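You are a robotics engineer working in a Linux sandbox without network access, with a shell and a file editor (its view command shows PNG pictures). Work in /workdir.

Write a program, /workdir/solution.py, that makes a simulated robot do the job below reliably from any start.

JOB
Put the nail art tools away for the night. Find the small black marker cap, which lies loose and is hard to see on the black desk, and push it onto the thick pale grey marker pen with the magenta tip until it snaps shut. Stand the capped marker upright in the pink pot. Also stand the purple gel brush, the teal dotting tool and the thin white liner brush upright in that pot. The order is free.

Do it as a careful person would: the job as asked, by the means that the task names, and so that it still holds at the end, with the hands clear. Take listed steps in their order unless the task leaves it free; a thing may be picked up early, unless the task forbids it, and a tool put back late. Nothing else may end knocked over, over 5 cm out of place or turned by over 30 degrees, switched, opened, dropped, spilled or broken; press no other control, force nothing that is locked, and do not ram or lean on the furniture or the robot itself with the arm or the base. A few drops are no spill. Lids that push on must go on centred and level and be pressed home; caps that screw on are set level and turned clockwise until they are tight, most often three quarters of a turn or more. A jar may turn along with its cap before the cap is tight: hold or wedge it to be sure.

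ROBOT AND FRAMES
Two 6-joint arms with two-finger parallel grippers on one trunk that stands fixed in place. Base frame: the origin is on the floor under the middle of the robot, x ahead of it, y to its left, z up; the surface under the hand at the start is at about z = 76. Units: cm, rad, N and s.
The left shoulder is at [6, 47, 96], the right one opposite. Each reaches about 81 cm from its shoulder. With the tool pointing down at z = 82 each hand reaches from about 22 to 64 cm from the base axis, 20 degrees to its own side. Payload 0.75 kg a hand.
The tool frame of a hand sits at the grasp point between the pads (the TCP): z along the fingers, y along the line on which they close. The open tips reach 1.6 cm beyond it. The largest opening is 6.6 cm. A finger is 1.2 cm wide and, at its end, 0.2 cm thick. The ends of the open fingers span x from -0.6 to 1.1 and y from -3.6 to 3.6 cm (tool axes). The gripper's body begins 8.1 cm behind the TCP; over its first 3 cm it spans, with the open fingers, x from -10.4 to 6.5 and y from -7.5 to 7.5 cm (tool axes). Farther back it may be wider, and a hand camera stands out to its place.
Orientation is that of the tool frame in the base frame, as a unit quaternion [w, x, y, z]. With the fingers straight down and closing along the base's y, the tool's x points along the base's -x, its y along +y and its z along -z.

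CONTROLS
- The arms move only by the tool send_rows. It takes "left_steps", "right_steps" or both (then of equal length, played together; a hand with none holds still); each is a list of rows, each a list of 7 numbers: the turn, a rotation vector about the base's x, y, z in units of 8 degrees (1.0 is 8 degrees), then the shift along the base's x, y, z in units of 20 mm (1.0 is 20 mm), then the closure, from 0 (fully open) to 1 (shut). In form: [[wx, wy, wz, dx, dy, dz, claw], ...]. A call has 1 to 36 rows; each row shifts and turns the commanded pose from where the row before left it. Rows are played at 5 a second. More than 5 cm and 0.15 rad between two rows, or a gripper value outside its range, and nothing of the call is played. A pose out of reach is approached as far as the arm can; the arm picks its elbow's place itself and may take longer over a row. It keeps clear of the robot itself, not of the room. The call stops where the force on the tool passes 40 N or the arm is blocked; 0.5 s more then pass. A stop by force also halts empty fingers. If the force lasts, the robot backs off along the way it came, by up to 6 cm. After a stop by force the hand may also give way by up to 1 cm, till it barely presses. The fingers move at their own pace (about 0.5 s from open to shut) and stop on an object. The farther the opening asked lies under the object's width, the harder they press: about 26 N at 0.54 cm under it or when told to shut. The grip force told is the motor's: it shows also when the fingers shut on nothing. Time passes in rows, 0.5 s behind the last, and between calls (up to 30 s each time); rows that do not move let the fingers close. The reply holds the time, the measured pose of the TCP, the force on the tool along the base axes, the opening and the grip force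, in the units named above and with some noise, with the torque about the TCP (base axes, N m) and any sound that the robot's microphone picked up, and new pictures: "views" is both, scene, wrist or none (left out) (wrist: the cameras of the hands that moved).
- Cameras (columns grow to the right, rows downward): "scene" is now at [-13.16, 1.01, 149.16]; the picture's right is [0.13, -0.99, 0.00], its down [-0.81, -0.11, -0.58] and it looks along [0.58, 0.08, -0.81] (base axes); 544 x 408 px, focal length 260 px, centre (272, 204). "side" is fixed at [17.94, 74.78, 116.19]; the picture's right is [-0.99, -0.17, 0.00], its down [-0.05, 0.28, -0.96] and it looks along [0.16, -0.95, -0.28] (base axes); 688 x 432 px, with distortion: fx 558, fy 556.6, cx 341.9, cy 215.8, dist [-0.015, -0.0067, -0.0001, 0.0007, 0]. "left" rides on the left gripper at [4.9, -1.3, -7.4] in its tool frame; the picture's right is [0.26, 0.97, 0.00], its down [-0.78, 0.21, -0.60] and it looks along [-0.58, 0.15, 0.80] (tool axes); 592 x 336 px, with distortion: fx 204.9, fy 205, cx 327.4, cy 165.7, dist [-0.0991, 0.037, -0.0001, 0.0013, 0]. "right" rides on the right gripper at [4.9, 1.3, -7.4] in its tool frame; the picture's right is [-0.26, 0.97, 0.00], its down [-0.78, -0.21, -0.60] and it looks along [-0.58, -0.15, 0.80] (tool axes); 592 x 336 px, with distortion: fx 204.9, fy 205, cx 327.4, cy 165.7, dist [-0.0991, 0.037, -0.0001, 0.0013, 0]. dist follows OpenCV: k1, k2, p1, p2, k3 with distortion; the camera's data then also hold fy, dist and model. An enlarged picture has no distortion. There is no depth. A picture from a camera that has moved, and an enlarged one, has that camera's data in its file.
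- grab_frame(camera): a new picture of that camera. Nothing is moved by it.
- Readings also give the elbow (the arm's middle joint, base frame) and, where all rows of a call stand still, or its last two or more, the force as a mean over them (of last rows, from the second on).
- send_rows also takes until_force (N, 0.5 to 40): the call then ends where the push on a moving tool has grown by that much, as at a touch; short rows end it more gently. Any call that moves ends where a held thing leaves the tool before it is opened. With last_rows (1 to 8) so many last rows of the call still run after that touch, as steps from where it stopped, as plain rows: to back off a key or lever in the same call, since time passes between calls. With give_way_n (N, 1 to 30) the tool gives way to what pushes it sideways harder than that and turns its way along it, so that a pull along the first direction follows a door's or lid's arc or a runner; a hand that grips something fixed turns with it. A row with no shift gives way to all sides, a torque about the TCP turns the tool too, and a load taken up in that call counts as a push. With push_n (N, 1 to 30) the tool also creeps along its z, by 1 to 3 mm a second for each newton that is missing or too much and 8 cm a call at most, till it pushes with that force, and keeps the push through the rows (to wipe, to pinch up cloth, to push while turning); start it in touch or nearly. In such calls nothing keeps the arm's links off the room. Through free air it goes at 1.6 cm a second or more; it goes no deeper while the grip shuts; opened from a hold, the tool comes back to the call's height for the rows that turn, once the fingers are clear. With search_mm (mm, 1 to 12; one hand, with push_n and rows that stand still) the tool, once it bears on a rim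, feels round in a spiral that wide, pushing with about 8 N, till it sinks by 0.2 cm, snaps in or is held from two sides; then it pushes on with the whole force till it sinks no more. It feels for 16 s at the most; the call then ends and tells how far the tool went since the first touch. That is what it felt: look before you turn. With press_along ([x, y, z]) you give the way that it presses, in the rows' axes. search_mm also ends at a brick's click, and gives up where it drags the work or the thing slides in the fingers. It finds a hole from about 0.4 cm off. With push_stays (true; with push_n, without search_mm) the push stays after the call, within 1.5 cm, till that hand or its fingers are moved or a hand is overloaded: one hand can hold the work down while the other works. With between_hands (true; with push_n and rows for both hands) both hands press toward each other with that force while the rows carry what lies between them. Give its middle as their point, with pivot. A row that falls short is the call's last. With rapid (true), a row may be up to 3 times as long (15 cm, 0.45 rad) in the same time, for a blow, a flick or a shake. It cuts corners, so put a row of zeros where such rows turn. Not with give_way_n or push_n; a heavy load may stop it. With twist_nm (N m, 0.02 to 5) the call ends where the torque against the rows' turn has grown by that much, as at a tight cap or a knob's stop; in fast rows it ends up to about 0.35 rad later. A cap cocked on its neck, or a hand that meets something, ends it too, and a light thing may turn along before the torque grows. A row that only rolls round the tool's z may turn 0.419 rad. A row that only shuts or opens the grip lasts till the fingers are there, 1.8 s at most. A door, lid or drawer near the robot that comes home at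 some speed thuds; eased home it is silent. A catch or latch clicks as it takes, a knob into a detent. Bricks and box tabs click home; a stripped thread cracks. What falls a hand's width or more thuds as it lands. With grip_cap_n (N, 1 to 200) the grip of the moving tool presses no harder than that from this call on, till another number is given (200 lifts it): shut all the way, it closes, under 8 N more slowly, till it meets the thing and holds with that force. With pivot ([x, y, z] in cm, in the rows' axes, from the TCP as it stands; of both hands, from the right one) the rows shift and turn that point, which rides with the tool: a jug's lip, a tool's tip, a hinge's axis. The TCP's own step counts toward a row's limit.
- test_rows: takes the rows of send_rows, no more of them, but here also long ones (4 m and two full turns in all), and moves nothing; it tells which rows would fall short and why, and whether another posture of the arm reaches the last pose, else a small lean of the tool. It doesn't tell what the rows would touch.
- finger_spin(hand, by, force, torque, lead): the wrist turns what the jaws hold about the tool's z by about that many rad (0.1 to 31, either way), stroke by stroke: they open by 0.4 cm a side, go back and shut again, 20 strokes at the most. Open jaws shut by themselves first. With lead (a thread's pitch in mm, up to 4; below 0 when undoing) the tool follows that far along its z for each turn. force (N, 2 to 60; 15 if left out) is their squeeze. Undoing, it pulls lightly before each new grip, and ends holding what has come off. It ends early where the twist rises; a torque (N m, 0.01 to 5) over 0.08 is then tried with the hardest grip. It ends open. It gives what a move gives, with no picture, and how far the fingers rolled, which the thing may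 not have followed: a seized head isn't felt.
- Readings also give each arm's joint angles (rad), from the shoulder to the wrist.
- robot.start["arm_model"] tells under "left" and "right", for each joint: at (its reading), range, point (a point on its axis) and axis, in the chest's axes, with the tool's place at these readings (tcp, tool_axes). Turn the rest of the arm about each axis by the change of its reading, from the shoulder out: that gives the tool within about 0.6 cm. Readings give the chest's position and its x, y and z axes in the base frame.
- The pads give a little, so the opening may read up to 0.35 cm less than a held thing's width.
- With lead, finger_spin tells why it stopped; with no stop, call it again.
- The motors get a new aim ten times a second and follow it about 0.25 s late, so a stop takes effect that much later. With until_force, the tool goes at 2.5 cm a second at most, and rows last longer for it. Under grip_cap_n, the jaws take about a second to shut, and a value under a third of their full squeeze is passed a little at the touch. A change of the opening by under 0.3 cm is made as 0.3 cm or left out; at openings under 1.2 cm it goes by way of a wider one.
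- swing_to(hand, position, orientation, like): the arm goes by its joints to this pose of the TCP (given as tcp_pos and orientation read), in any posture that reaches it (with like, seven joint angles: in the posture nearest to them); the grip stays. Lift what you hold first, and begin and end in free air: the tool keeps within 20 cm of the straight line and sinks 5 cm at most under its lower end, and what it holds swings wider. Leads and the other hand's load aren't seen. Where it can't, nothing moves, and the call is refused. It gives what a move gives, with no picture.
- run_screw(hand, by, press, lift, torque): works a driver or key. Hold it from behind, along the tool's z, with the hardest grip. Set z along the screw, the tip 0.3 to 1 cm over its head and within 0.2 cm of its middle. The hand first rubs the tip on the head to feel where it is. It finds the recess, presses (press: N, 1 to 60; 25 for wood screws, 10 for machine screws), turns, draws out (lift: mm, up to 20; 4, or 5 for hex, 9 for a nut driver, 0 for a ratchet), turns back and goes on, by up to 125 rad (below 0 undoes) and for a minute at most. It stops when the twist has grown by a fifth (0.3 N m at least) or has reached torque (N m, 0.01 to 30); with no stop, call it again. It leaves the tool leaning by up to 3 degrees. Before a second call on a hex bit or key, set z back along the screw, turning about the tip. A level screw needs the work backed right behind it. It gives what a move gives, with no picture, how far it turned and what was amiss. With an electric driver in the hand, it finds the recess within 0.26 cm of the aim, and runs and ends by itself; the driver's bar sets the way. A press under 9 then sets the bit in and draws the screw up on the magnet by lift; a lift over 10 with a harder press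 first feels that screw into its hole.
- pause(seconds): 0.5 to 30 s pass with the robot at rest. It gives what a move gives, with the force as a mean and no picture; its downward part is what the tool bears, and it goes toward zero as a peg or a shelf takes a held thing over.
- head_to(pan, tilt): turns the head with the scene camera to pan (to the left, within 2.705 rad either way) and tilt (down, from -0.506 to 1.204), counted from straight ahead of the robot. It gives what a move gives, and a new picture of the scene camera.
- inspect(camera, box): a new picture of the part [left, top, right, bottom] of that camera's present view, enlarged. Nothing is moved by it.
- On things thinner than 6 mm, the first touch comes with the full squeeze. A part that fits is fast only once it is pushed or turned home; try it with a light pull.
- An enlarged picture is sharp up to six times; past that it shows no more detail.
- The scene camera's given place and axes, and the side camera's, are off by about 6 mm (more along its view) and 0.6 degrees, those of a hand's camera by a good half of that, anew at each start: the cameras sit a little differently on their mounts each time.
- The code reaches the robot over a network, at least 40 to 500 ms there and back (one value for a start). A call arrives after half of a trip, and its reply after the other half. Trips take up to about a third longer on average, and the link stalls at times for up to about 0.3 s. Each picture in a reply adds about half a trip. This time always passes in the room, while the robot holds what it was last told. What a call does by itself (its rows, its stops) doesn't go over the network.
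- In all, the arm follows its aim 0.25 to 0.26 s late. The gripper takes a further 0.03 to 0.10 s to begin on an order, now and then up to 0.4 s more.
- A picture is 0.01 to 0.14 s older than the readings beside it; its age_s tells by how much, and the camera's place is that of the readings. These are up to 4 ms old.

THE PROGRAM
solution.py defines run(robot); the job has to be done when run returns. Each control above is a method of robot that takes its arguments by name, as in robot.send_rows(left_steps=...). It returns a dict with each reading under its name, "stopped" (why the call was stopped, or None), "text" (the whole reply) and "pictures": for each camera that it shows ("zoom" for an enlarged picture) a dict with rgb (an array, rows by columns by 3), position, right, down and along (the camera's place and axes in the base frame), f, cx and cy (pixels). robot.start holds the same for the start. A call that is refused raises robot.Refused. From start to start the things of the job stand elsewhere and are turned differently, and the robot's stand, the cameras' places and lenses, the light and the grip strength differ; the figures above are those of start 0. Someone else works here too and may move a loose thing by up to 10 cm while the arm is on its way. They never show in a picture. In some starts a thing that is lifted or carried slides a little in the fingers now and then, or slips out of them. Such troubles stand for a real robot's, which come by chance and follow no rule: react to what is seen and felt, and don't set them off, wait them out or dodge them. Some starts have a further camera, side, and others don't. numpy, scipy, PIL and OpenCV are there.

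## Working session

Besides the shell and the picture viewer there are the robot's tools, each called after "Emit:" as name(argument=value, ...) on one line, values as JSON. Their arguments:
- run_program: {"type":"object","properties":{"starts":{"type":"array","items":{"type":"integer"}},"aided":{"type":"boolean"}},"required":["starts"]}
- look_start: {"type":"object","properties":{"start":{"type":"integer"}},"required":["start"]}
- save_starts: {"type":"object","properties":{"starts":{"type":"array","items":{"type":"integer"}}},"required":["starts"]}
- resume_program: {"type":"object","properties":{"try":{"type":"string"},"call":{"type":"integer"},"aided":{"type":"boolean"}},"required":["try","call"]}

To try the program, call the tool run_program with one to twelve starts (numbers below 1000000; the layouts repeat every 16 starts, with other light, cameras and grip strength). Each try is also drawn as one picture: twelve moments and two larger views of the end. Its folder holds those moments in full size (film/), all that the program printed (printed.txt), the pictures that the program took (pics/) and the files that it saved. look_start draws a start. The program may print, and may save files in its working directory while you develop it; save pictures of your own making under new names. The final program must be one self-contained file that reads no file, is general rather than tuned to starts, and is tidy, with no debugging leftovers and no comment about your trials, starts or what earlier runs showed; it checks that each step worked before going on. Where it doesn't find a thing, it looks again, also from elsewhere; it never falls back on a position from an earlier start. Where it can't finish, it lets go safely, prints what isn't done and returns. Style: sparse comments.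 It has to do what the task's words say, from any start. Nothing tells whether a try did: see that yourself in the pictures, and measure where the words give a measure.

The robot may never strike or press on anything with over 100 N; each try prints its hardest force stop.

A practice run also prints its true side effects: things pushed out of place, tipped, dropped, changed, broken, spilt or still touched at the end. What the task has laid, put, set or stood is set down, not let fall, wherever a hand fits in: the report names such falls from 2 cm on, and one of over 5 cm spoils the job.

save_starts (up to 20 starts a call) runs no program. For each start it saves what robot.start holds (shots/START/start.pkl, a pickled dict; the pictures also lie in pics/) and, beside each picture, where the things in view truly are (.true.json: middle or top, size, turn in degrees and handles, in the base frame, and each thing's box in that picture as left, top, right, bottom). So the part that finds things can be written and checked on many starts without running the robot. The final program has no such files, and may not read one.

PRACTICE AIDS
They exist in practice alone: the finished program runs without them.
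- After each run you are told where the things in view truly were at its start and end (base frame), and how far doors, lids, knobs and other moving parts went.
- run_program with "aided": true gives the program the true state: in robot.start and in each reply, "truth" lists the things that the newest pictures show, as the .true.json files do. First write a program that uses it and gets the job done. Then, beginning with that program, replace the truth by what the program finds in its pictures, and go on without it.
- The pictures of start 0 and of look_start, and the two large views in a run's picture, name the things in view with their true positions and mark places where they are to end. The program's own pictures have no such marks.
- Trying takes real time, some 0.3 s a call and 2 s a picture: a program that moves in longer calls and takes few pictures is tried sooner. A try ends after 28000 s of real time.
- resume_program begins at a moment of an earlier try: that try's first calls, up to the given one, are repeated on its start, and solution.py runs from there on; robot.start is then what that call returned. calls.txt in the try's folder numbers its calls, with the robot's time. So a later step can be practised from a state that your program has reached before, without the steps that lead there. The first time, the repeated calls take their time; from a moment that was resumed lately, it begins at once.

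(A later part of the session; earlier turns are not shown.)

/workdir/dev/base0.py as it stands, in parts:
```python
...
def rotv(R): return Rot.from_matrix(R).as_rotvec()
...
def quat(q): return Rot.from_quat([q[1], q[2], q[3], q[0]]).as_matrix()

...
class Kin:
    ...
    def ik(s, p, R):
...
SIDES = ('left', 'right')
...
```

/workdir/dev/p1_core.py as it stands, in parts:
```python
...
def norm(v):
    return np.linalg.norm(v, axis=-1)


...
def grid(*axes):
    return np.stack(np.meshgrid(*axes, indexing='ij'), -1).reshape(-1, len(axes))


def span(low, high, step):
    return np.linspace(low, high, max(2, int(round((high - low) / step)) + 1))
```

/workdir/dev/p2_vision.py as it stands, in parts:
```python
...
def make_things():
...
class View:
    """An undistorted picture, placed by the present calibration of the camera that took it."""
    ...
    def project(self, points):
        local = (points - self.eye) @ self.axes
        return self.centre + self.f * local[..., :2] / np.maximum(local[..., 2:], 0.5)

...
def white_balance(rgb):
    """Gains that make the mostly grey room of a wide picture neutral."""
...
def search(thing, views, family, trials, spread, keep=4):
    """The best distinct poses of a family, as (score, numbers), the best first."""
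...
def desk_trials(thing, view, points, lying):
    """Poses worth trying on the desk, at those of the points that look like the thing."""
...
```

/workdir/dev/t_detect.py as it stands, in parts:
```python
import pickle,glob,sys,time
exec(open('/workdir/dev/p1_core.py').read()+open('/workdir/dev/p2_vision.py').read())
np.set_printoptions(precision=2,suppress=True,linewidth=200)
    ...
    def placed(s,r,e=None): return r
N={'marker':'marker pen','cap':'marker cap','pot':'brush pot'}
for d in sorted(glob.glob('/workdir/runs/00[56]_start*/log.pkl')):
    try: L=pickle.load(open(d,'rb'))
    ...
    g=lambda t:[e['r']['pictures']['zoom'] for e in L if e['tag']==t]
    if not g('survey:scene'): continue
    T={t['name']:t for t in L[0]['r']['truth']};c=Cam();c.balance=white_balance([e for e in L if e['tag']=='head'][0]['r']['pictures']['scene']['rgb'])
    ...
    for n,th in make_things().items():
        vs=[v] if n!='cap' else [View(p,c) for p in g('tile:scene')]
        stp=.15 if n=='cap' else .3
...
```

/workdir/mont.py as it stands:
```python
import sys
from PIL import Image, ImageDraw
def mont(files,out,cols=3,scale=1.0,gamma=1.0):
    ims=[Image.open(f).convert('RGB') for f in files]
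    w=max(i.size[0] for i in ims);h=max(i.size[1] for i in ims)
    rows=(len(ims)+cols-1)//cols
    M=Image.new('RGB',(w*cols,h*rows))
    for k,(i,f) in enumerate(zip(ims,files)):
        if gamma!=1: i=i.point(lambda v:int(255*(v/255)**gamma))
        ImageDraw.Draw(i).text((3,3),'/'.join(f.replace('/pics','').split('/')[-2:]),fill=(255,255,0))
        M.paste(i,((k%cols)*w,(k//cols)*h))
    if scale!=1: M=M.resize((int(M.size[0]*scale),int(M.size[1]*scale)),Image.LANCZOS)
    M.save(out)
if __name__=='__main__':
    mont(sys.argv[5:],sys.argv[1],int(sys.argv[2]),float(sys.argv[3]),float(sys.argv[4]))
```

```bash
cd /workdir; cat dev/exp4.py; cat dev/mock0.py; cat dev/pnp.py | head -80; cat dev/fitm.py; ls runs/006_start3 runs/006_start3/pics | head -80
```

```text
BAND = np.array([4, 20, 7, 5, 6, 6]) * 1e-3
def frame(z, x):
    z = unit(z); y = unit(np.cross(z, x)); return np.stack([np.cross(y, z), y, z], 1)
def ok(k, p, R, far=56):
    q = k.ik(p, R)
    return q is not None and np.linalg.norm(p - R[:, 2] * HAND - k.S) < far and .35 < q[4] < 2.05 and abs(q[3]) < 2.6 and abs(q[5]) < 2.9 and q[2] < 2.7
def run(robot):
    g = Rig(robot); st = robot.start
    T = {t['name']: t for t in st['truth']}
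    y0 = T['marker pen']['centre'][1]
    rng = np.random.default_rng(int(st['pictures']['scene']['f'] * 10))
    def go(h, q, **kw):
        d = np.sign(q - g.q(h))
        g.jmove({h: q + d * BAND}, hold=2, dq=0.09, **kw); g.log[-1]['want'] = (h, q, d)
    def shot(h, X, z, tag):
        p0 = st['pictures'][h]; P0, R0 = np.array(st[h + '_tcp_pos']), quat(st[h + '_orientation']); P, R = g.pose(h); M = R @ R0.T
        p = dict(p0, position=P + M @ (p0['position'] - P0), right=M @ p0['right'], down=M @ p0['down'], along=M @ p0['along'])
        return g.zoom(h, p, X, z, tag)
    park = {h: g.kin[h].ik(np.array([30., -34 * g.kin[h].m, 102]), DOWN) for h in SIDES}
    try:
        g.jmove(park, dq=0.09)
        sp = g.note('head', robot.head_to(pan=0, tilt=0.93))['pictures']['scene']
        g.zoom('scene', sp, [42, 0, 76], 2.0 * 260 / sp['f'], 'survey')
        for X in ([48, y0 - 16, 76], [36, y0 + 6, 76], [34, y0 - 26, 76]): g.zoom('scene', sp, X, 6, 'tile')
        for h in SIDES:
            k = g.kin[h]; n = 0; C = np.array([39, y0 + 3, 76.])
            for attempt in range(3000):
                if n >= 9: break
                tilt = rng.uniform(0, .9); az = rng.uniform(-np.pi, np.pi); roll = rng.uniform(-np.pi, np.pi)
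                v = np.array([np.sin(tilt) * np.cos(az), np.sin(tilt) * np.sin(az), -np.cos(tilt)])
                R = frame(v, [np.cos(roll), np.sin(roll), 0]) @ Ry(0.3)
                cam = C - v * rng.uniform(24, 32); p = cam - R @ [4.9, 0, -7.4]
                if not ok(k, p, R, 54): continue
                q = k.ik(p, R); q0 = k.ik(*g.cmd[h]); bad = False
                for t in np.linspace(0, 1, 15):
                    P, Q = k.fk(q0 + t * (q - q0)); pts = P + np.array([[0, 3.6, 1.6], [0, -3.6, 1.6], [6.5, 0, -8], [-11, 0, -11], [0, 7.6, -8], [0, -7.6, -8]]) @ Q.T
                    bad |= t > 0 and (pts[:, 2].min() < 89 or pts[:, 0].max() > 64 or (pts[:, 1] * k.m).max() > 20)
                if bad: continue
                go(h, q); n += 1
                g.note('cal:' + h, robot.inspect(camera=h, box=[110, 0, 530, 238]))
            print(h, n, attempt, end=' '); go(h, k.ik(np.array([32., -14 * k.m, 104]), DOWN))
            if h == 'right':
                cap = np.array([45, y0 - 13, 77.]); a = np.arctan2(*(cap - k.S)[1::-1]); u = np.array([np.cos(a), np.sin(a), 0])
                for lean, back in ((.35, 12), (.7, 12), (.3, 5)):
                    R = frame(u * np.sin(lean) - [0, 0, np.cos(lean)], -u); p = cap - R[:, 2] * back
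                    if np.linalg.norm(cap[:2] - T['brush pot']['centre'][:2]) < 10 and back < 10: continue
                    go(h, k.ik(p, R)); shot(h, cap, 3, 'cap')
            else:
                for n in ('liner brush', 'marker pen'):
                    c = np.array(T[n]['centre']) - [2, 0, 0]; R = turn_(n); p = c - R[:, 2] * 8
                    go(h, k.ik(p, R)); shot(h, c, 1.6, 'rod')
            go(h, k.ik(np.array([32., -14 * k.m, 100]), DOWN)); go(h, park[h])
    finally:
        g.save()
def turn_(n): return rotm([-.2 if n == 'marker pen' else 0, 0, 0]) @ Ry(-.45) @ DOWN
import sys,pickle,json,glob,runpy,os,numpy as np
from scipy.spatial.transform import Rotation as Rot
class Mock:
    class Refused(Exception): pass
    def __init__(s,n):
        s.start=pickle.load(open(f'/workdir/shots/{n}/start.pkl','rb'));th={}
        for f in glob.glob(f'/workdir/shots/{n}/pics/*.true.json'):
            for t in json.load(open(f))['things']: th[t['name']]=t
        s.start['truth']=list(th.values());s.r=dict(s.start);s.n=0
    def send_rows(s,**k):
        s.r=dict(s.r);s.n+=1
        for h in('left','right'):
            if h+'_steps' not in k: continue
            rows=np.array(k[h+'_steps']);assert 1<=len(rows)<=36
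            p=np.array(s.r[h+'_tcp_pos']);q=s.r[h+'_orientation'];R=Rot.from_quat([*q[1:],q[0]])
            for r in rows:
                assert np.linalg.norm(r[:3])*np.radians(8)<=.15 and np.linalg.norm(r[3:6])*2<=5 and 0<=r[6]<=1,r
                p=p+r[3:6]*2;R=Rot.from_rotvec(r[:3]*np.radians(8))*R
            q=R.as_quat();s.r[h+'_tcp_pos']=list(p);s.r[h+'_orientation']=[q[3],*q[:3]]
        return s.r
    def head_to(s,**k): return s.r
    def inspect(s,camera,box): s.n+=1;return dict(pictures=dict(zoom=s.start['pictures'][camera]))
os.chdir('/tmp')
f=runpy.run_path('/workdir/solution.py')['run']
for n in range(16):
    m=Mock(n);f(m);print(n,m.n,end='; ')
import sys; sys.path.insert(0,'/workdir/dev')
from base0 import *
from scipy.optimize import least_squares
from scipy import ndimage as ni
np.set_printoptions(precision=2,suppress=True,linewidth=220)
def adj(p,x,about=None):
    R=rotm(x[3:]);q=dict(p); c=p['position'] if about is None else about
    q['position']=c+R@(p['position']-c)+x[:3]
    for k in('right','down','along'): q[k]=R@p[k]
    return q
def rods(y0):
    return {'marker pen':(np.array([45.0,y0,76.6]),10.1,.6),'gel brush':(np.array([38.0,y0+8,76.4]),10.5,.4),'dotting tool':(np.array([37.95,y0-14,76.4]),10.5,.4),'liner brush':(np.array([53.0,y0+12,76.4]),10.5,.4)}
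D=np.array([-1.,0,0])
def maps(rgb):
    f=rgb.astype(np.float32);r,g,b=f[...,0],f[...,1],f[...,2]
    w=np.clip((f.min(2)-2*(f.max(2)-f.min(2))*0.5-70)/90,0,1)
    return {'marker pen':w,'liner brush':w,'gel brush':np.clip((np.minimum(r+10,b)-g-5)/40,0,1),'dotting tool':np.clip((np.minimum(g,b)-r-5)/50,0,1)}
def samp(m,uv,cval=0): return ni.map_coordinates(m,[uv[...,1]-.5,uv[...,0]-.5],order=1,cval=cval)
def solve(p,y0,tcp,dbg=None):
    M=maps(p['rgb']);Rd=rods(y0)
    Ms={n:cv2.GaussianBlur(m,(0,0),2)-cv2.GaussianBlur(m,(0,0),9) for n,m in M.items()}
    X={n:a+np.linspace(.2,L-.2,12)[:,None]*D for n,(a,L,r) in Rd.items()}
    rng=np.random.default_rng(0)
    def score(x):
        q=adj(p,x,tcp); return sum(samp(Ms[n],proj(q,X[n])).sum() for n in Rd)
    mu=np.zeros(6);C=np.diag([.5,.5,.5,.06,.06,.06])**2
    for it in range(8):
        xs=rng.multivariate_normal(mu,C,400 if it==0 else 120);sc=np.array([score(x) for x in xs]);b=xs[np.argsort(-sc)[:14]]
        mu=b.mean(0);C=np.cov(b.T)*1.3+np.diag([.03]*3+[.002]*3)**2
    x=b[0]
    for it in range(3):
        q=adj(p,x,tcp);obs=[]
        for n,(a,L,r) in Rd.items():
            ok=0
            for s in np.linspace(1.3,L-.4,8):
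                P=a+s*D;nn=unit(np.cross(D,P-q['position']));t=np.linspace(-r-.45,r+.45,41)
                uv=proj(q,P+t[:,None]*nn);v=np.clip(samp(M[n],uv)-.25,0,.5)*2
                wd=v.sum()*(t[1]-t[0])
                if not 1.2*r<wd<2.7*r or v[0]>.1 or v[-1]>.1: continue
                u0=(v[:,None]*uv).sum(0)/v.sum();e=unit(proj(q,P+D*.1)-proj(q,P))
                obs.append((P,u0,np.array([-e[1],e[0]]),1.)); ok+=1
            for s,sg in((0,1),(L,-1)):
                if n=='liner brush' and s>0 or ok<3: continue
                P=a+s*D;t=np.linspace(-.6,.6,41);up=unit(q['position']-P);up=unit(up-D*(up@D))
                if s>0: P=P+up*r*(.9 if n!='marker pen' else .8)
                uv=proj(q,P+t[:,None]*D*sg);v=samp(M[n],uv,np.nan)
                if np.isnan(v).any() or v[:6].mean()>.25 or v[-6:].mean()<.55: continue
                k=np.argmax(v>v[-6:].mean()*(.35 if s==0 else .5));e=unit(uv[-1]-uv[0]);obs.append((P,uv[k],e,1.))
        if len(obs)<12: return None
        P,U,N,W=map(np.array,zip(*obs))
        def res(x): return np.r_[((proj(adj(p,x,tcp),P)-U)*N).sum(1)*W/.4,x[:3]/3,x[3:]/.3]
        sol=least_squares(res,x,loss='cauchy',f_scale=1.5,x_scale=[1,1,1,.03,.03,.03]);x=sol.x
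    cov=np.linalg.inv(sol.jac.T@sol.jac)
    return x,np.sqrt(np.diag(cov)),len(obs),np.median(abs(sol.fun[:-6]))*.4,(P,U,N)
if __name__=='__main__':
  for s in (0,6,5):
    L=pickle.load(open(f'/workdir/runs/003_start{s}/log.pkl','rb'));y0=L[0]['r']['truth'][0]['centre'][1];out=[]
    for e in L:
        if e['tag'].startswith('pose:'):
            h=e['tag'][5:];p=e['r']['pictures'][h];tcp=np.array(e['last'][h+'_tcp_pos']);R=quat(e['last'][h+'_orientation']);q=Kin(h).ik(tcp,R)
            o=solve(p,y0,tcp)
            if o is None or o[1][3:].max()>.012: continue
            x,sd,n,rm,ob=o;out.append((h,q,{k:v for k,v in p.items() if k!='rgb'},ob,x,Kin(h).ik(*e['cmd'][h])))
            print(s,h[0],'dp',x[:3],'dr',np.degrees(x[3:]).round(1),'tool',np.degrees(R.T@x[3:]).round(1),'dq',np.degrees(np.linalg.solve(Kin(h).jac(q),x)).round(1),n,round(rm,2),np.degrees(sd[3:].max()).round(1))
    pickle.dump(out,open(f'/tmp/pnp{s}.pkl','wb'))
import sys; sys.path.insert(0,'/workdir/dev')
from pnp import *
def campose(k,q,p,dq,sh,brot,trot,cam):
    p0,R0=k.fk(q);p1,R1=k.fk(q+dq)
    B=rotm(brot);p1=k.S+B@(p1-k.S)+sh;R1=rotm(trot)@B@R1
    o=dict(p);o['position']=p1+R1@(R0.T@(p['position']-p0)+cam[:3]);M=R1@rotm(cam[3:])@R0.T
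    for a in('right','down','along'):o[a]=M@p[a]
    return o
if __name__=='__main__':
 for s in sys.argv[1:]:
  D_=pickle.load(open(f'/tmp/pnp{s}.pkl','rb'))
  for h in SIDES:
    E=[e for e in D_ if e[0]==h];k=Kin(h)
    for name,sd in dict(joint=[.06]*6+[1e-4]*3+[1e-5]*6,jshift=[.06]*6+[2]*3+[1e-5]*6,jbase=[.06]*6+[2]*3+[.03,.03,1e-5]+[1e-5]*3,const=[1e-5]*6+[2]*3+[1e-5]*3+[.1]*3).items():
        sd=np.r_[sd,[.3]*3,[.006]*3]
        def res(z):
            x=z*sd
            return np.concatenate([((proj(campose(k,q,p,x[:6],x[6:9],x[9:12],x[12:15],x[15:]),ob[0])-ob[1])*ob[2]).sum(1)/.4 for _,q,p,ob,_,_ in E]+[z])
        sol=least_squares(res,np.zeros(21),loss='soft_l1');x=sol.x*sd
        print(s,h[0],name.ljust(6),round(sol.cost),'med',np.median(abs(sol.fun[:-21])*.4).round(2),'dq',np.degrees(x[:6]).round(1),'sh',x[6:9].round(1),'br',np.degrees(x[9:11]).round(1),'cam',x[15:18],np.degrees(x[18:]).round(1))
runs/006_start3:
calls.txt
film
film.png
log.pkl
pics
printed.txt
solution.py

runs/006_start3/pics:
000_left.json
000_left.png
000_right.json
000_right.png
000_scene.json
000_scene.png
000_side.json
000_side.png
002_scene.json
002_scene.png
003_zoom.json
003_zoom.png
004_zoom.json
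004_zoom.png
005_zoom.json
005_zoom.png
006_zoom.json
006_zoom.png
009_zoom.json
009_zoom.png
012_zoom.json
012_zoom.png
015_zoom.json
015_zoom.png
018_zoom.json
018_zoom.png
020_zoom.json
020_zoom.png
023_zoom.json
023_zoom.png
027_zoom.json
027_zoom.png
030_zoom.json
030_zoom.png
032_zoom.json
032_zoom.png
036_zoom.json
036_zoom.png
039_zoom.json
039_zoom.png
045_zoom.json
045_zoom.png
048_zoom.json
048_zoom.png
052_zoom.json
052_zoom.png
056_zoom.json
056_zoom.png
058_zoom.json
058_zoom.png
063_zoom.json
063_zoom.png
067_zoom.json
067_zoom.png
069_zoom.json
069_zoom.png
072_zoom.json
072_zoom.png
075_zoom.json
075_zoom.png
080_zoom.json
080_zoom.png
083_zoom.json
083_zoom.png
```

```bash
cd /workdir; cat > dev/t_cap.py <<'E'
import pickle,glob,sys,time
exec(open('/workdir/dev/p1_core.py').read()+open('/workdir/dev/p2_vision.py').read())
np.set_printoptions(precision=2,suppress=True,linewidth=200)
class Cam:
    doubt=.4
    def reading(s,p): return p['position'],np.stack([p['right'],p['down'],p['along']],1)
    def placed(s,r,e=None): return r
rows=[]
for d in sorted(glob.glob('/workdir/runs/00[56]_start*/log.pkl')):
    try: L=pickle.load(open(d,'rb'))
    except Exception: continue
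    g=lambda t:[e['r']['pictures']['zoom'] for e in L if e['tag']==t]
    if not g('survey:scene'): continue
    T={t['name']:t for t in L[0]['r']['truth']};c=Cam();c.balance=white_balance([e for e in L if e['tag']=='head'][0]['r']['pictures']['scene']['rgb'])
    th=make_things()['cap'];pts=grid(span(21,66,.15),span(-42,42,.15));F=[]
    for w in [View(p,c) for p in g('tile:scene')]:
        F+=[(s,x,w) for s,x in search(th,[w],th.standing,desk_trials(th,w,pts,False),np.array([.2,.2]))]
    F.sort(key=lambda f:-f[0]);col=[]
    for s,x,w in F[:4]:
        u,v=w.project(np.r_[x,77]);im=cv2.getRectSubPix(w.rgb,(90,90),(float(u),float(v)));im=(255*(np.clip(im,0,255)/255)**.6).astype(np.uint8).copy()
        e=norm(x-T['marker cap']['centre'][:2])
        cv2.putText(im,f'{s:.2f}',(0,10),0,.4,(0,255,0) if e<2 else (255,0,0));col.append(im)
    rows.append(np.vstack(col))
cv2.imwrite('/workdir/v/caps.png',np.hstack(rows)[...,::-1])
E
timeout 500 python3 dev/t_cap.py
```

```text
(no output)
```

View /workdir/v/caps.png

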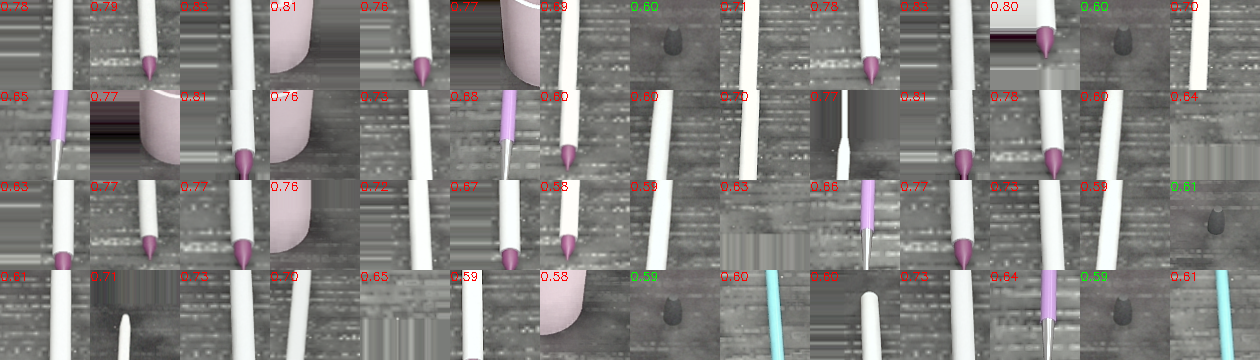

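View /workdir/runs/006_start3/pics/004_zoom.png

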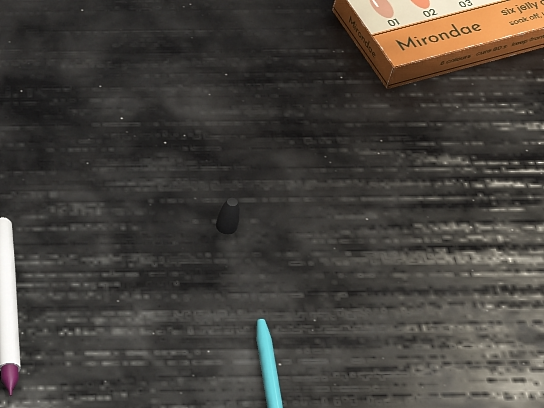

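```bash
cd /workdir; cat > /tmp/a.py <<'E'
import sys; sys.path.insert(0,'/workdir/dev')
from base0 import *
import glob
np.set_printoptions(precision=3,suppress=True,linewidth=200)
L=pickle.load(open('runs/006_start3/log.pkl','rb'))
s=L[0]['r']
print([ (j['range']) for j in s['arm_model']['left']['joints']] if 'joints' in s['arm_model']['left'] else s['arm_model']['left'])
print(s['left_tcp_pos'],s['left_orientation'],s['left_joint angles'],s['left_gripper_width'],s['pictures']['left']['right'],s['pictures']['left']['position'])
print([k for k in L[1]['r']]); print(L[1]['r']['text'][:900])
for d in sorted(glob.glob('runs/006_start*/log.pkl')):
    L=pickle.load(open(d,'rb'))
    for h in SIDES:
        k=Kin(h);A=[];prev=None
        for e in L:
            if 'want' in e and e['want'][0]==h:
                r=e['last'];q=k.ik(np.array(r[h+'_tcp_pos']),quat(r[h+'_orientation']));c=k.ik(*e['cmd'][h])
                if prev is not None: A.append((c-q,np.sign(q-prev)*(abs(q-prev)>.03),q))
                prev=q
        lead=np.array([a[0] for a in A])*1e3;D=np.array([a[1] for a in A]);o=''
        for j in range(6):
            p,m=lead[D[:,j]>0,j],lead[D[:,j]<0,j]
            o+=f" | {(p.mean()+m.mean())/2:5.1f} ±{(p.mean()-m.mean())/2:4.1f} ({np.r_[p-p.mean(),m-m.mean()].std():.1f})"
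        print(d[9:16],h[0],o)
E
timeout 100 python3 /tmp/a.py
```

```text
{'at': [1.06919, 0.41312, 0.0, 0.94108, 0.0014, 1.80101, 1.065], 'range': [[-3.05433, 3.05433], [-1.81514, 1.22173], [0.0, 0.0], [0.03491, 3.10669], [-3.05433, 3.05433], [-1.8326, 2.19911], [-3.05433, 3.05433]], 'point': [[6.0, 47.0, -4.8], [6.0, 47.0, 0.0], [6.0, 47.0, 0.0], [14.41, 31.66, 25.09], [23.8, 14.53, 29.39], [28.5, 5.97, 31.53], [28.42, 6.08, 21.06]], 'axis': [[0.0, 0.0, -1.0], [0.8769, 0.4808, 0.0], [0.0, 0.0, 0.0], [0.8769, 0.4808, 0.0], [-0.4695, 0.8564, -0.215], [0.877, 0.4805, -0.0014], [0.0077, -0.0112, 0.9999]], 'slides': [False, False, False, False, False, False, False], 'tcp': [28.35, 6.19, 11.56], 'tool_axes': [[-1.0, 0.0038, 0.007], [0.0039, 0.9999, 0.0111], [-0.0069, 0.0112, -0.9999]]}
[28.36, 6.19, 107.55] [-0.004, 0.002, 1.0, 0.005] [1.07, 0.414, 0.0, 0.941, 0.002, 1.801, 1.065] 6.61 [-0.254  0.967  0.011] [ 23.33   4.74 114.89]
['stopped', 'text', 'time', 'left_tcp_pos', 'left_orientation', 'left_contact_force', 'left_torque', 'left_gripper_width', 'left_grasp_force', 'left_joint angles', 'left_elbow', 'right_tcp_pos', 'right_orientation', 'right_contact_force', 'right_torque', 'right_gripper_width', 'right_grasp_force', 'right_joint angles', 'right_elbow', "left joints allow a turn about the tool's z of", "right joints allow a turn about the tool's z of", 'chest position', 'chest axes', 'head pan, tilt', 'truth', 'pictures']
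time: 4.3
left_tcp_pos: [30.03, 34.01, 102.4]
left_orientation: [-0.006, 0.0, 1.0, 0.0]
left_contact_force: [11.3, -6.9, 4.8]
left_torque: [0.27, 0.26, -0.01]
left_gripper_width: 6.61
left_grasp_force: 0.2
left_joint angles: [0.492, -0.267, 0.0, 1.976, 0.007, 1.443, 0.49]
left_elbow: [4.1, 47.98, 126.5]
right_tcp_pos: [30.09, -33.83, 102.06]
right_orientation: [-0.006, -0.001, 1.0, -0.003]
right_contact_force: [11.8, 6.9, 5.1]
right_torque: [-0.29, 0.28, 0.01]
right_gripper_width: 6.61
right_grasp_force: 0.0
right_joint angles: [0.499, -0.26, 0.0, 1.979, 0.002, 1.435, 0.497]
right_elbow: [4.29, -47.91, 126.5]
left joints allow a turn about the tool's z of: [3.491, -2.443]
right joints allow a turn about the tool's z of: [2.443, -3.491]
chest position: [-0.0, -0.0, 96.01]
chest axes: [[1.0, 0.0, 0.0], [0.0, 1.0, 0.0], [0.0, 0.0, 1.0]]
head pan, tilt: [0.017, 0.789]
start11 l  |   2.6 ± 2.9 (6.2) |  -4.7 ±23.8 (14.2) |   8.0 ±11.6 (23.3) |  -0.7 ±21.6 (17.9) | -31.5 ± 6.5 (28.8) |   3.2 ± 4.9 (25.4)
start11 r  |  -6.5 ± 0.7 (4.5) | -11.7 ±17.0 (9.0) |   5.8 ± 6.7 (13.8) | 1155.8 ±-705.1 (1799.7) | -13.0 ±10.9 (14.6) | -894.4 ±-577.4 (1672.2)
start12 l  |  -2.2 ± 2.8 (6.6) |  -6.9 ±18.1 (17.7) |  18.2 ± 3.3 (22.0) |  10.0 ± 8.3 (22.2) | -34.4 ±-2.7 (31.9) |  -9.2 ±-8.3 (23.6)
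start12 r  |  -3.2 ± 2.6 (6.6) | -13.6 ±10.2 (7.1) | -39.7 ±46.3 (144.7) | 964.5 ±-552.5 (1744.7) |  17.8 ±37.4 (138.8) | -987.8 ±-743.5 (1576.1)
start3/ l  |   1.0 ± 2.3 (6.8) |  -1.5 ±16.1 (8.4) |  -2.7 ±10.7 (18.1) |  -8.2 ±18.9 (20.9) | -16.0 ± 4.6 (25.2) |   0.4 ±-14.7 (17.9)
start3/ r  |  -3.7 ± 3.8 (5.1) | -17.4 ±14.8 (12.3) | -51.6 ±65.6 (132.3) | 1086.9 ±-656.1 (1723.6) |  31.5 ±56.7 (140.5) | -909.3 ±-563.8 (1669.9)
start8/ l  |   0.8 ± 4.0 (3.2) |  -8.4 ±14.8 (11.0) |   0.7 ± 3.1 (14.4) |   3.4 ± 7.8 (12.8) | -16.0 ± 1.1 (21.7) |  -2.9 ±-3.9 (10.6)
start8/ r  |  -3.7 ± 0.1 (5.2) |  -7.9 ±19.6 (13.4) |   2.8 ± 8.0 (16.7) | -13.1 ±-28.2 (55.2) | -20.0 ±14.4 (19.9) |  -1.7 ±-26.0 (53.5)
start9/ l  |  -3.1 ± 3.4 (4.7) |  -4.1 ±16.0 (9.3) |  -1.8 ± 0.9 (12.4) |  10.6 ± 5.9 (21.2) |  -1.1 ±-3.3 (12.4) | -13.2 ±-7.7 (18.8)
start9/ r  |  -1.3 ± 1.9 (6.1) |  -6.4 ±13.2 (8.5) |   2.0 ± 8.9 (11.2) | -17.4 ±-16.7 (78.0) | -18.4 ± 4.8 (18.4) |  13.2 ±-17.0 (76.5)
```

```bash
cd /workdir; python3 mont.py v/m.png 3 0.8 0.7 runs/006_start3/pics/{009,012,015,018,020,023,036,039,075,080,083,052}_zoom.png
```

```text
(no output)
```

```bash
cd /workdir; cat > /tmp/a.py <<'E'
import sys; sys.path.insert(0,'/workdir/dev')
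from base0 import *
np.set_printoptions(precision=2,suppress=True,linewidth=200)
for st,h in ((3,'left'),(12,'right')):
  L=pickle.load(open(f'runs/006_start{st}/log.pkl','rb'));k=Kin(h);prev=None;t=0
  for e in L:
    if 'want' in e and e['want'][0]==h:
        r=e['last'];p,R=np.array(r[h+'_tcp_pos']),quat(r[h+'_orientation']);q=np.delete(r[h+'_joint angles'],2);c=k.ik(*e['cmd'][h])
        print(q,e['want'][2].astype(int),((c-q)*1e3).round(0),'dp',e['cmd'][h][0]-p,'dr',(rotv(e['cmd'][h][1]@R.T)*1e3).round(),round(r['time']-t,1),r['stopped'] or '');t=r['time']
  print()
E
timeout 100 python3 /tmp/a.py; cut -c1-200 runs/006_start12/printed.txt | head
```

```text
[ 1.15  0.39  1.6  -0.47  0.81 -1.87] [ 1  1 -1 -1 -1 -1] [ -2.   2.  12. -19. -58.  16.] dp [ 0.24 -0.66 -0.1 ] dr [-38. -20. -19.] 15.0 
[ 1.07  0.22  1.66 -0.08  0.77  2.44] [-1 -1  1  1 -1  1] [-15. -22.   7.  39. -22. -34.] dp [ 0.22 -0.05  1.05] dr [-41.   1.  -7.] 8.8 
[ 1.09  0.16  1.8  -0.38  0.7  -1.72] [ 1 -1  1 -1 -1 -1] [  5. -28.  33. -44. -62.  43.] dp [ 0.02 -0.22  0.82] dr [-51. -38.  -8.] 8.4 
[ 1.21  0.46  1.4  -0.31  1.03  1.92] [ 1  1 -1  1  1  1] [ -5.  16. -21.  23.   0. -12.] dp [ 0.07 -0.49 -0.21] dr [-10.  17.  -0.] 7.8 
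[ 1.33  0.36  1.64 -0.57  0.98  0.89] [ 1 -1  1 -1 -1 -1] [  6. -13.  -4. -20.   2.  17.] dp [ 0.   -0.31  0.95] dr [-20. -19.  -0.] 4.0 
[ 1.03  0.2   1.77 -0.22  0.64 -2.47] [-1 -1  1  1 -1 -1] [ -6. -30.  30.   9. -63. -10.] dp [ 0.11 -0.13  0.95] dr [-55. -26. -13.] 7.6 
[ 1.02  0.46  1.41 -0.04  0.93  2.48] [-1  1 -1  1  1  1] [ -9.  10.  -8.  30. -15. -24.] dp [ 0.26 -0.4  -0.18] dr [-22.  10.  -7.] 10.7 
[ 1.1   0.2   1.81 -0.28  0.74 -0.  ] [ 1 -1  1 -1 -1 -1] [ 11. -13.   6. -46. -17.  42.] dp [ 0.09 -0.25  0.71] dr [-18. -35.   1.] 6.1 
[ 1.02  0.36  1.49 -0.18  1.02 -1.19] [-1  1 -1  1  1 -1] [  6.   1.  13. -25. -44.  19.] dp [ 0.24 -0.44 -0.16] dr [-19. -31.  -2.] 4.2 
[0.9  0.2  1.37 0.01 1.57 0.9 ] [-1 -1 -1  1  1  1] [  2. -16. -11.  -4.   3.   5.] dp [ 0.05 -0.05  1.03] dr [-18. -19.   2.] 5.7 
[ 1.    0.6   1.55 -0.52  0.82  1.32] [ 1  1  1 -1 -1  1] [  3.  26. -26.   1.  11.   1.] dp [ 0.12 -0.37 -0.56] dr [8. 3. 2.] 3.3 
[ 1.19  0.7   1.37 -0.49  0.79  1.54] [ 1  1 -1  1 -1  1] [ -0.  22. -39.  12.   7.  -9.] dp [ 0.17 -0.76 -0.09] dr [-8.  5. -0.] 2.8 
[0.9  0.21 1.5  0.   1.44 0.9 ] [-1 -1  1  1  1 -1] [  0. -12.  -1.   2.   2.  -4.] dp [-0.09  0.02  0.58] dr [-11.  -6.  -5.] 4.2 
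[ 0.49 -0.29  1.98  0.01  1.44  0.49] [-1 -1  1 -1 -1 -1] [  5.  -5.  19. -12. -23.   3.] dp [-0.    0.11 -0.4 ] dr [  5. -11.  -5.] 3.4 

[ 1.09  0.38  1.5  -0.34  1.04 -1.53] [ 1  1 -1 -1 -1 -1] [ 12.   2.   8. -31. -32.  27.] dp [ 0.12  0.51 -0.03] dr [ 16. -33.   6.] 90.8 
[ 0.99  0.58  1.24 -0.14  1.19 -2.02] [-1  1 -1  1  1 -1] [  3. -10.  19. -15. -44.  10.] dp [0.28 0.29 0.03] dr [ 22. -30.   3.] 2.7 
[ 1.12  0.12  1.85 -0.39  0.68 -2.86] [ 1 -1  1 -1 -1 -1] [ -6. -29.  22.   8. -49.  -8.] dp [-0.07  0.2   0.94] dr [ 49. -14.  18.] 3.9 
[0.83 0.54 1.21 0.23 1.23 2.24] [-1  1 -1  1  1  1] [ -8.  -4.  12.  26. -21. -17.] dp [ 0.15  0.12 -0.01] dr [26.  4. -1.] 10.8 
[ 1.04  0.51  1.16 -0.23  1.34 -1.68] [ 1 -1 -1 -1  1 -1] [  9. -52.  33. -21. -44.  17.] dp [-0.08  0.16  1.93] dr [ 50. -47.   7.] 7.7 
[0.75 0.65 1.14 0.33 1.25 2.52] [-1  1 -1  1 -1  1] [-10.  -5.  20.  28. -28. -15.] dp [ 0.24  0.04 -0.1 ] dr [ 29.   1. -10.] 8.2 
[0.64 0.51 1.24 0.5  1.32 1.57] [-1 -1  1  1  1 -1] [-10. -33.   8.  20.   3. -22.] dp [-0.03 -0.21  1.59] dr [ 34. -15.   7.] 3.0 
[0.92 0.21 1.64 0.14 0.9  2.03] [ 1 -1  1 -1 -1  1] [ -5. -28.  10.  21. -21. -15.] dp [0.01 0.08 1.18] dr [ 40. -13.   3.] 3.2 
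[0.89 0.38 1.36 0.17 1.16 1.82] [-1  1 -1  1  1 -1] [-13.   5.  -1.  26.  -6. -27.] dp [ 0.28  0.07 -0.12] dr [19. 11.  8.] 2.5 
[ 0.91  0.21  1.37 -0.    1.57  0.9 ] [ 1 -1  1 -1  1 -1] [  1. -21.   3.  -2.   5.  -4.] dp [-0.23 -0.22  0.78] dr [10. -8.  4.] 3.2 
[ 0.63  0.24  1.94  0.03  0.63 -0.02] [-1  1  1  1 -1 -1] [  1.  18.  -7. -21.  -8.  17.] dp [ 0.24  0.01 -0.61] dr [-13.  -2.  -2.] 3.7 
[ 0.65  0.11  2.37 -3.    0.02  3.  ] [ 1 -1  1 -1 -1  1] [   -5.   -10.    -1.  6139.     6. -6140.] dp [0.21 0.06 0.48] dr [ 10. -13.   0.] 9.5 
[ 0.67  0.12  2.32 -3.03  0.07  3.03] [-1  1 -1  1  1 -1] [  -30.   350.  -495.  3038.   498. -3038.] dp [ 3.91  1.52 -6.91] dr [-293.  398.  -23.] 3.2 
[ 0.68  0.12  2.31 -2.82  0.06  2.83] [ 1  1 -1  1  1 -1] [  232.   115.  -828.  2824.  1386. -1936.] dp [-7.86  6.72 11.49] dr [-265.  748. -615.] 1.2 
[ 0.65  0.11  2.31 -2.89  0.04  2.9 ] [-1 -1 -1  1  1 -1] [ -161.  -405.  -326.  2899.  1387. -2409.] dp [-10.01 -12.77  14.81] dr [-222.  717. -607.] 1.0 

left 9 58 right 9 63 
```

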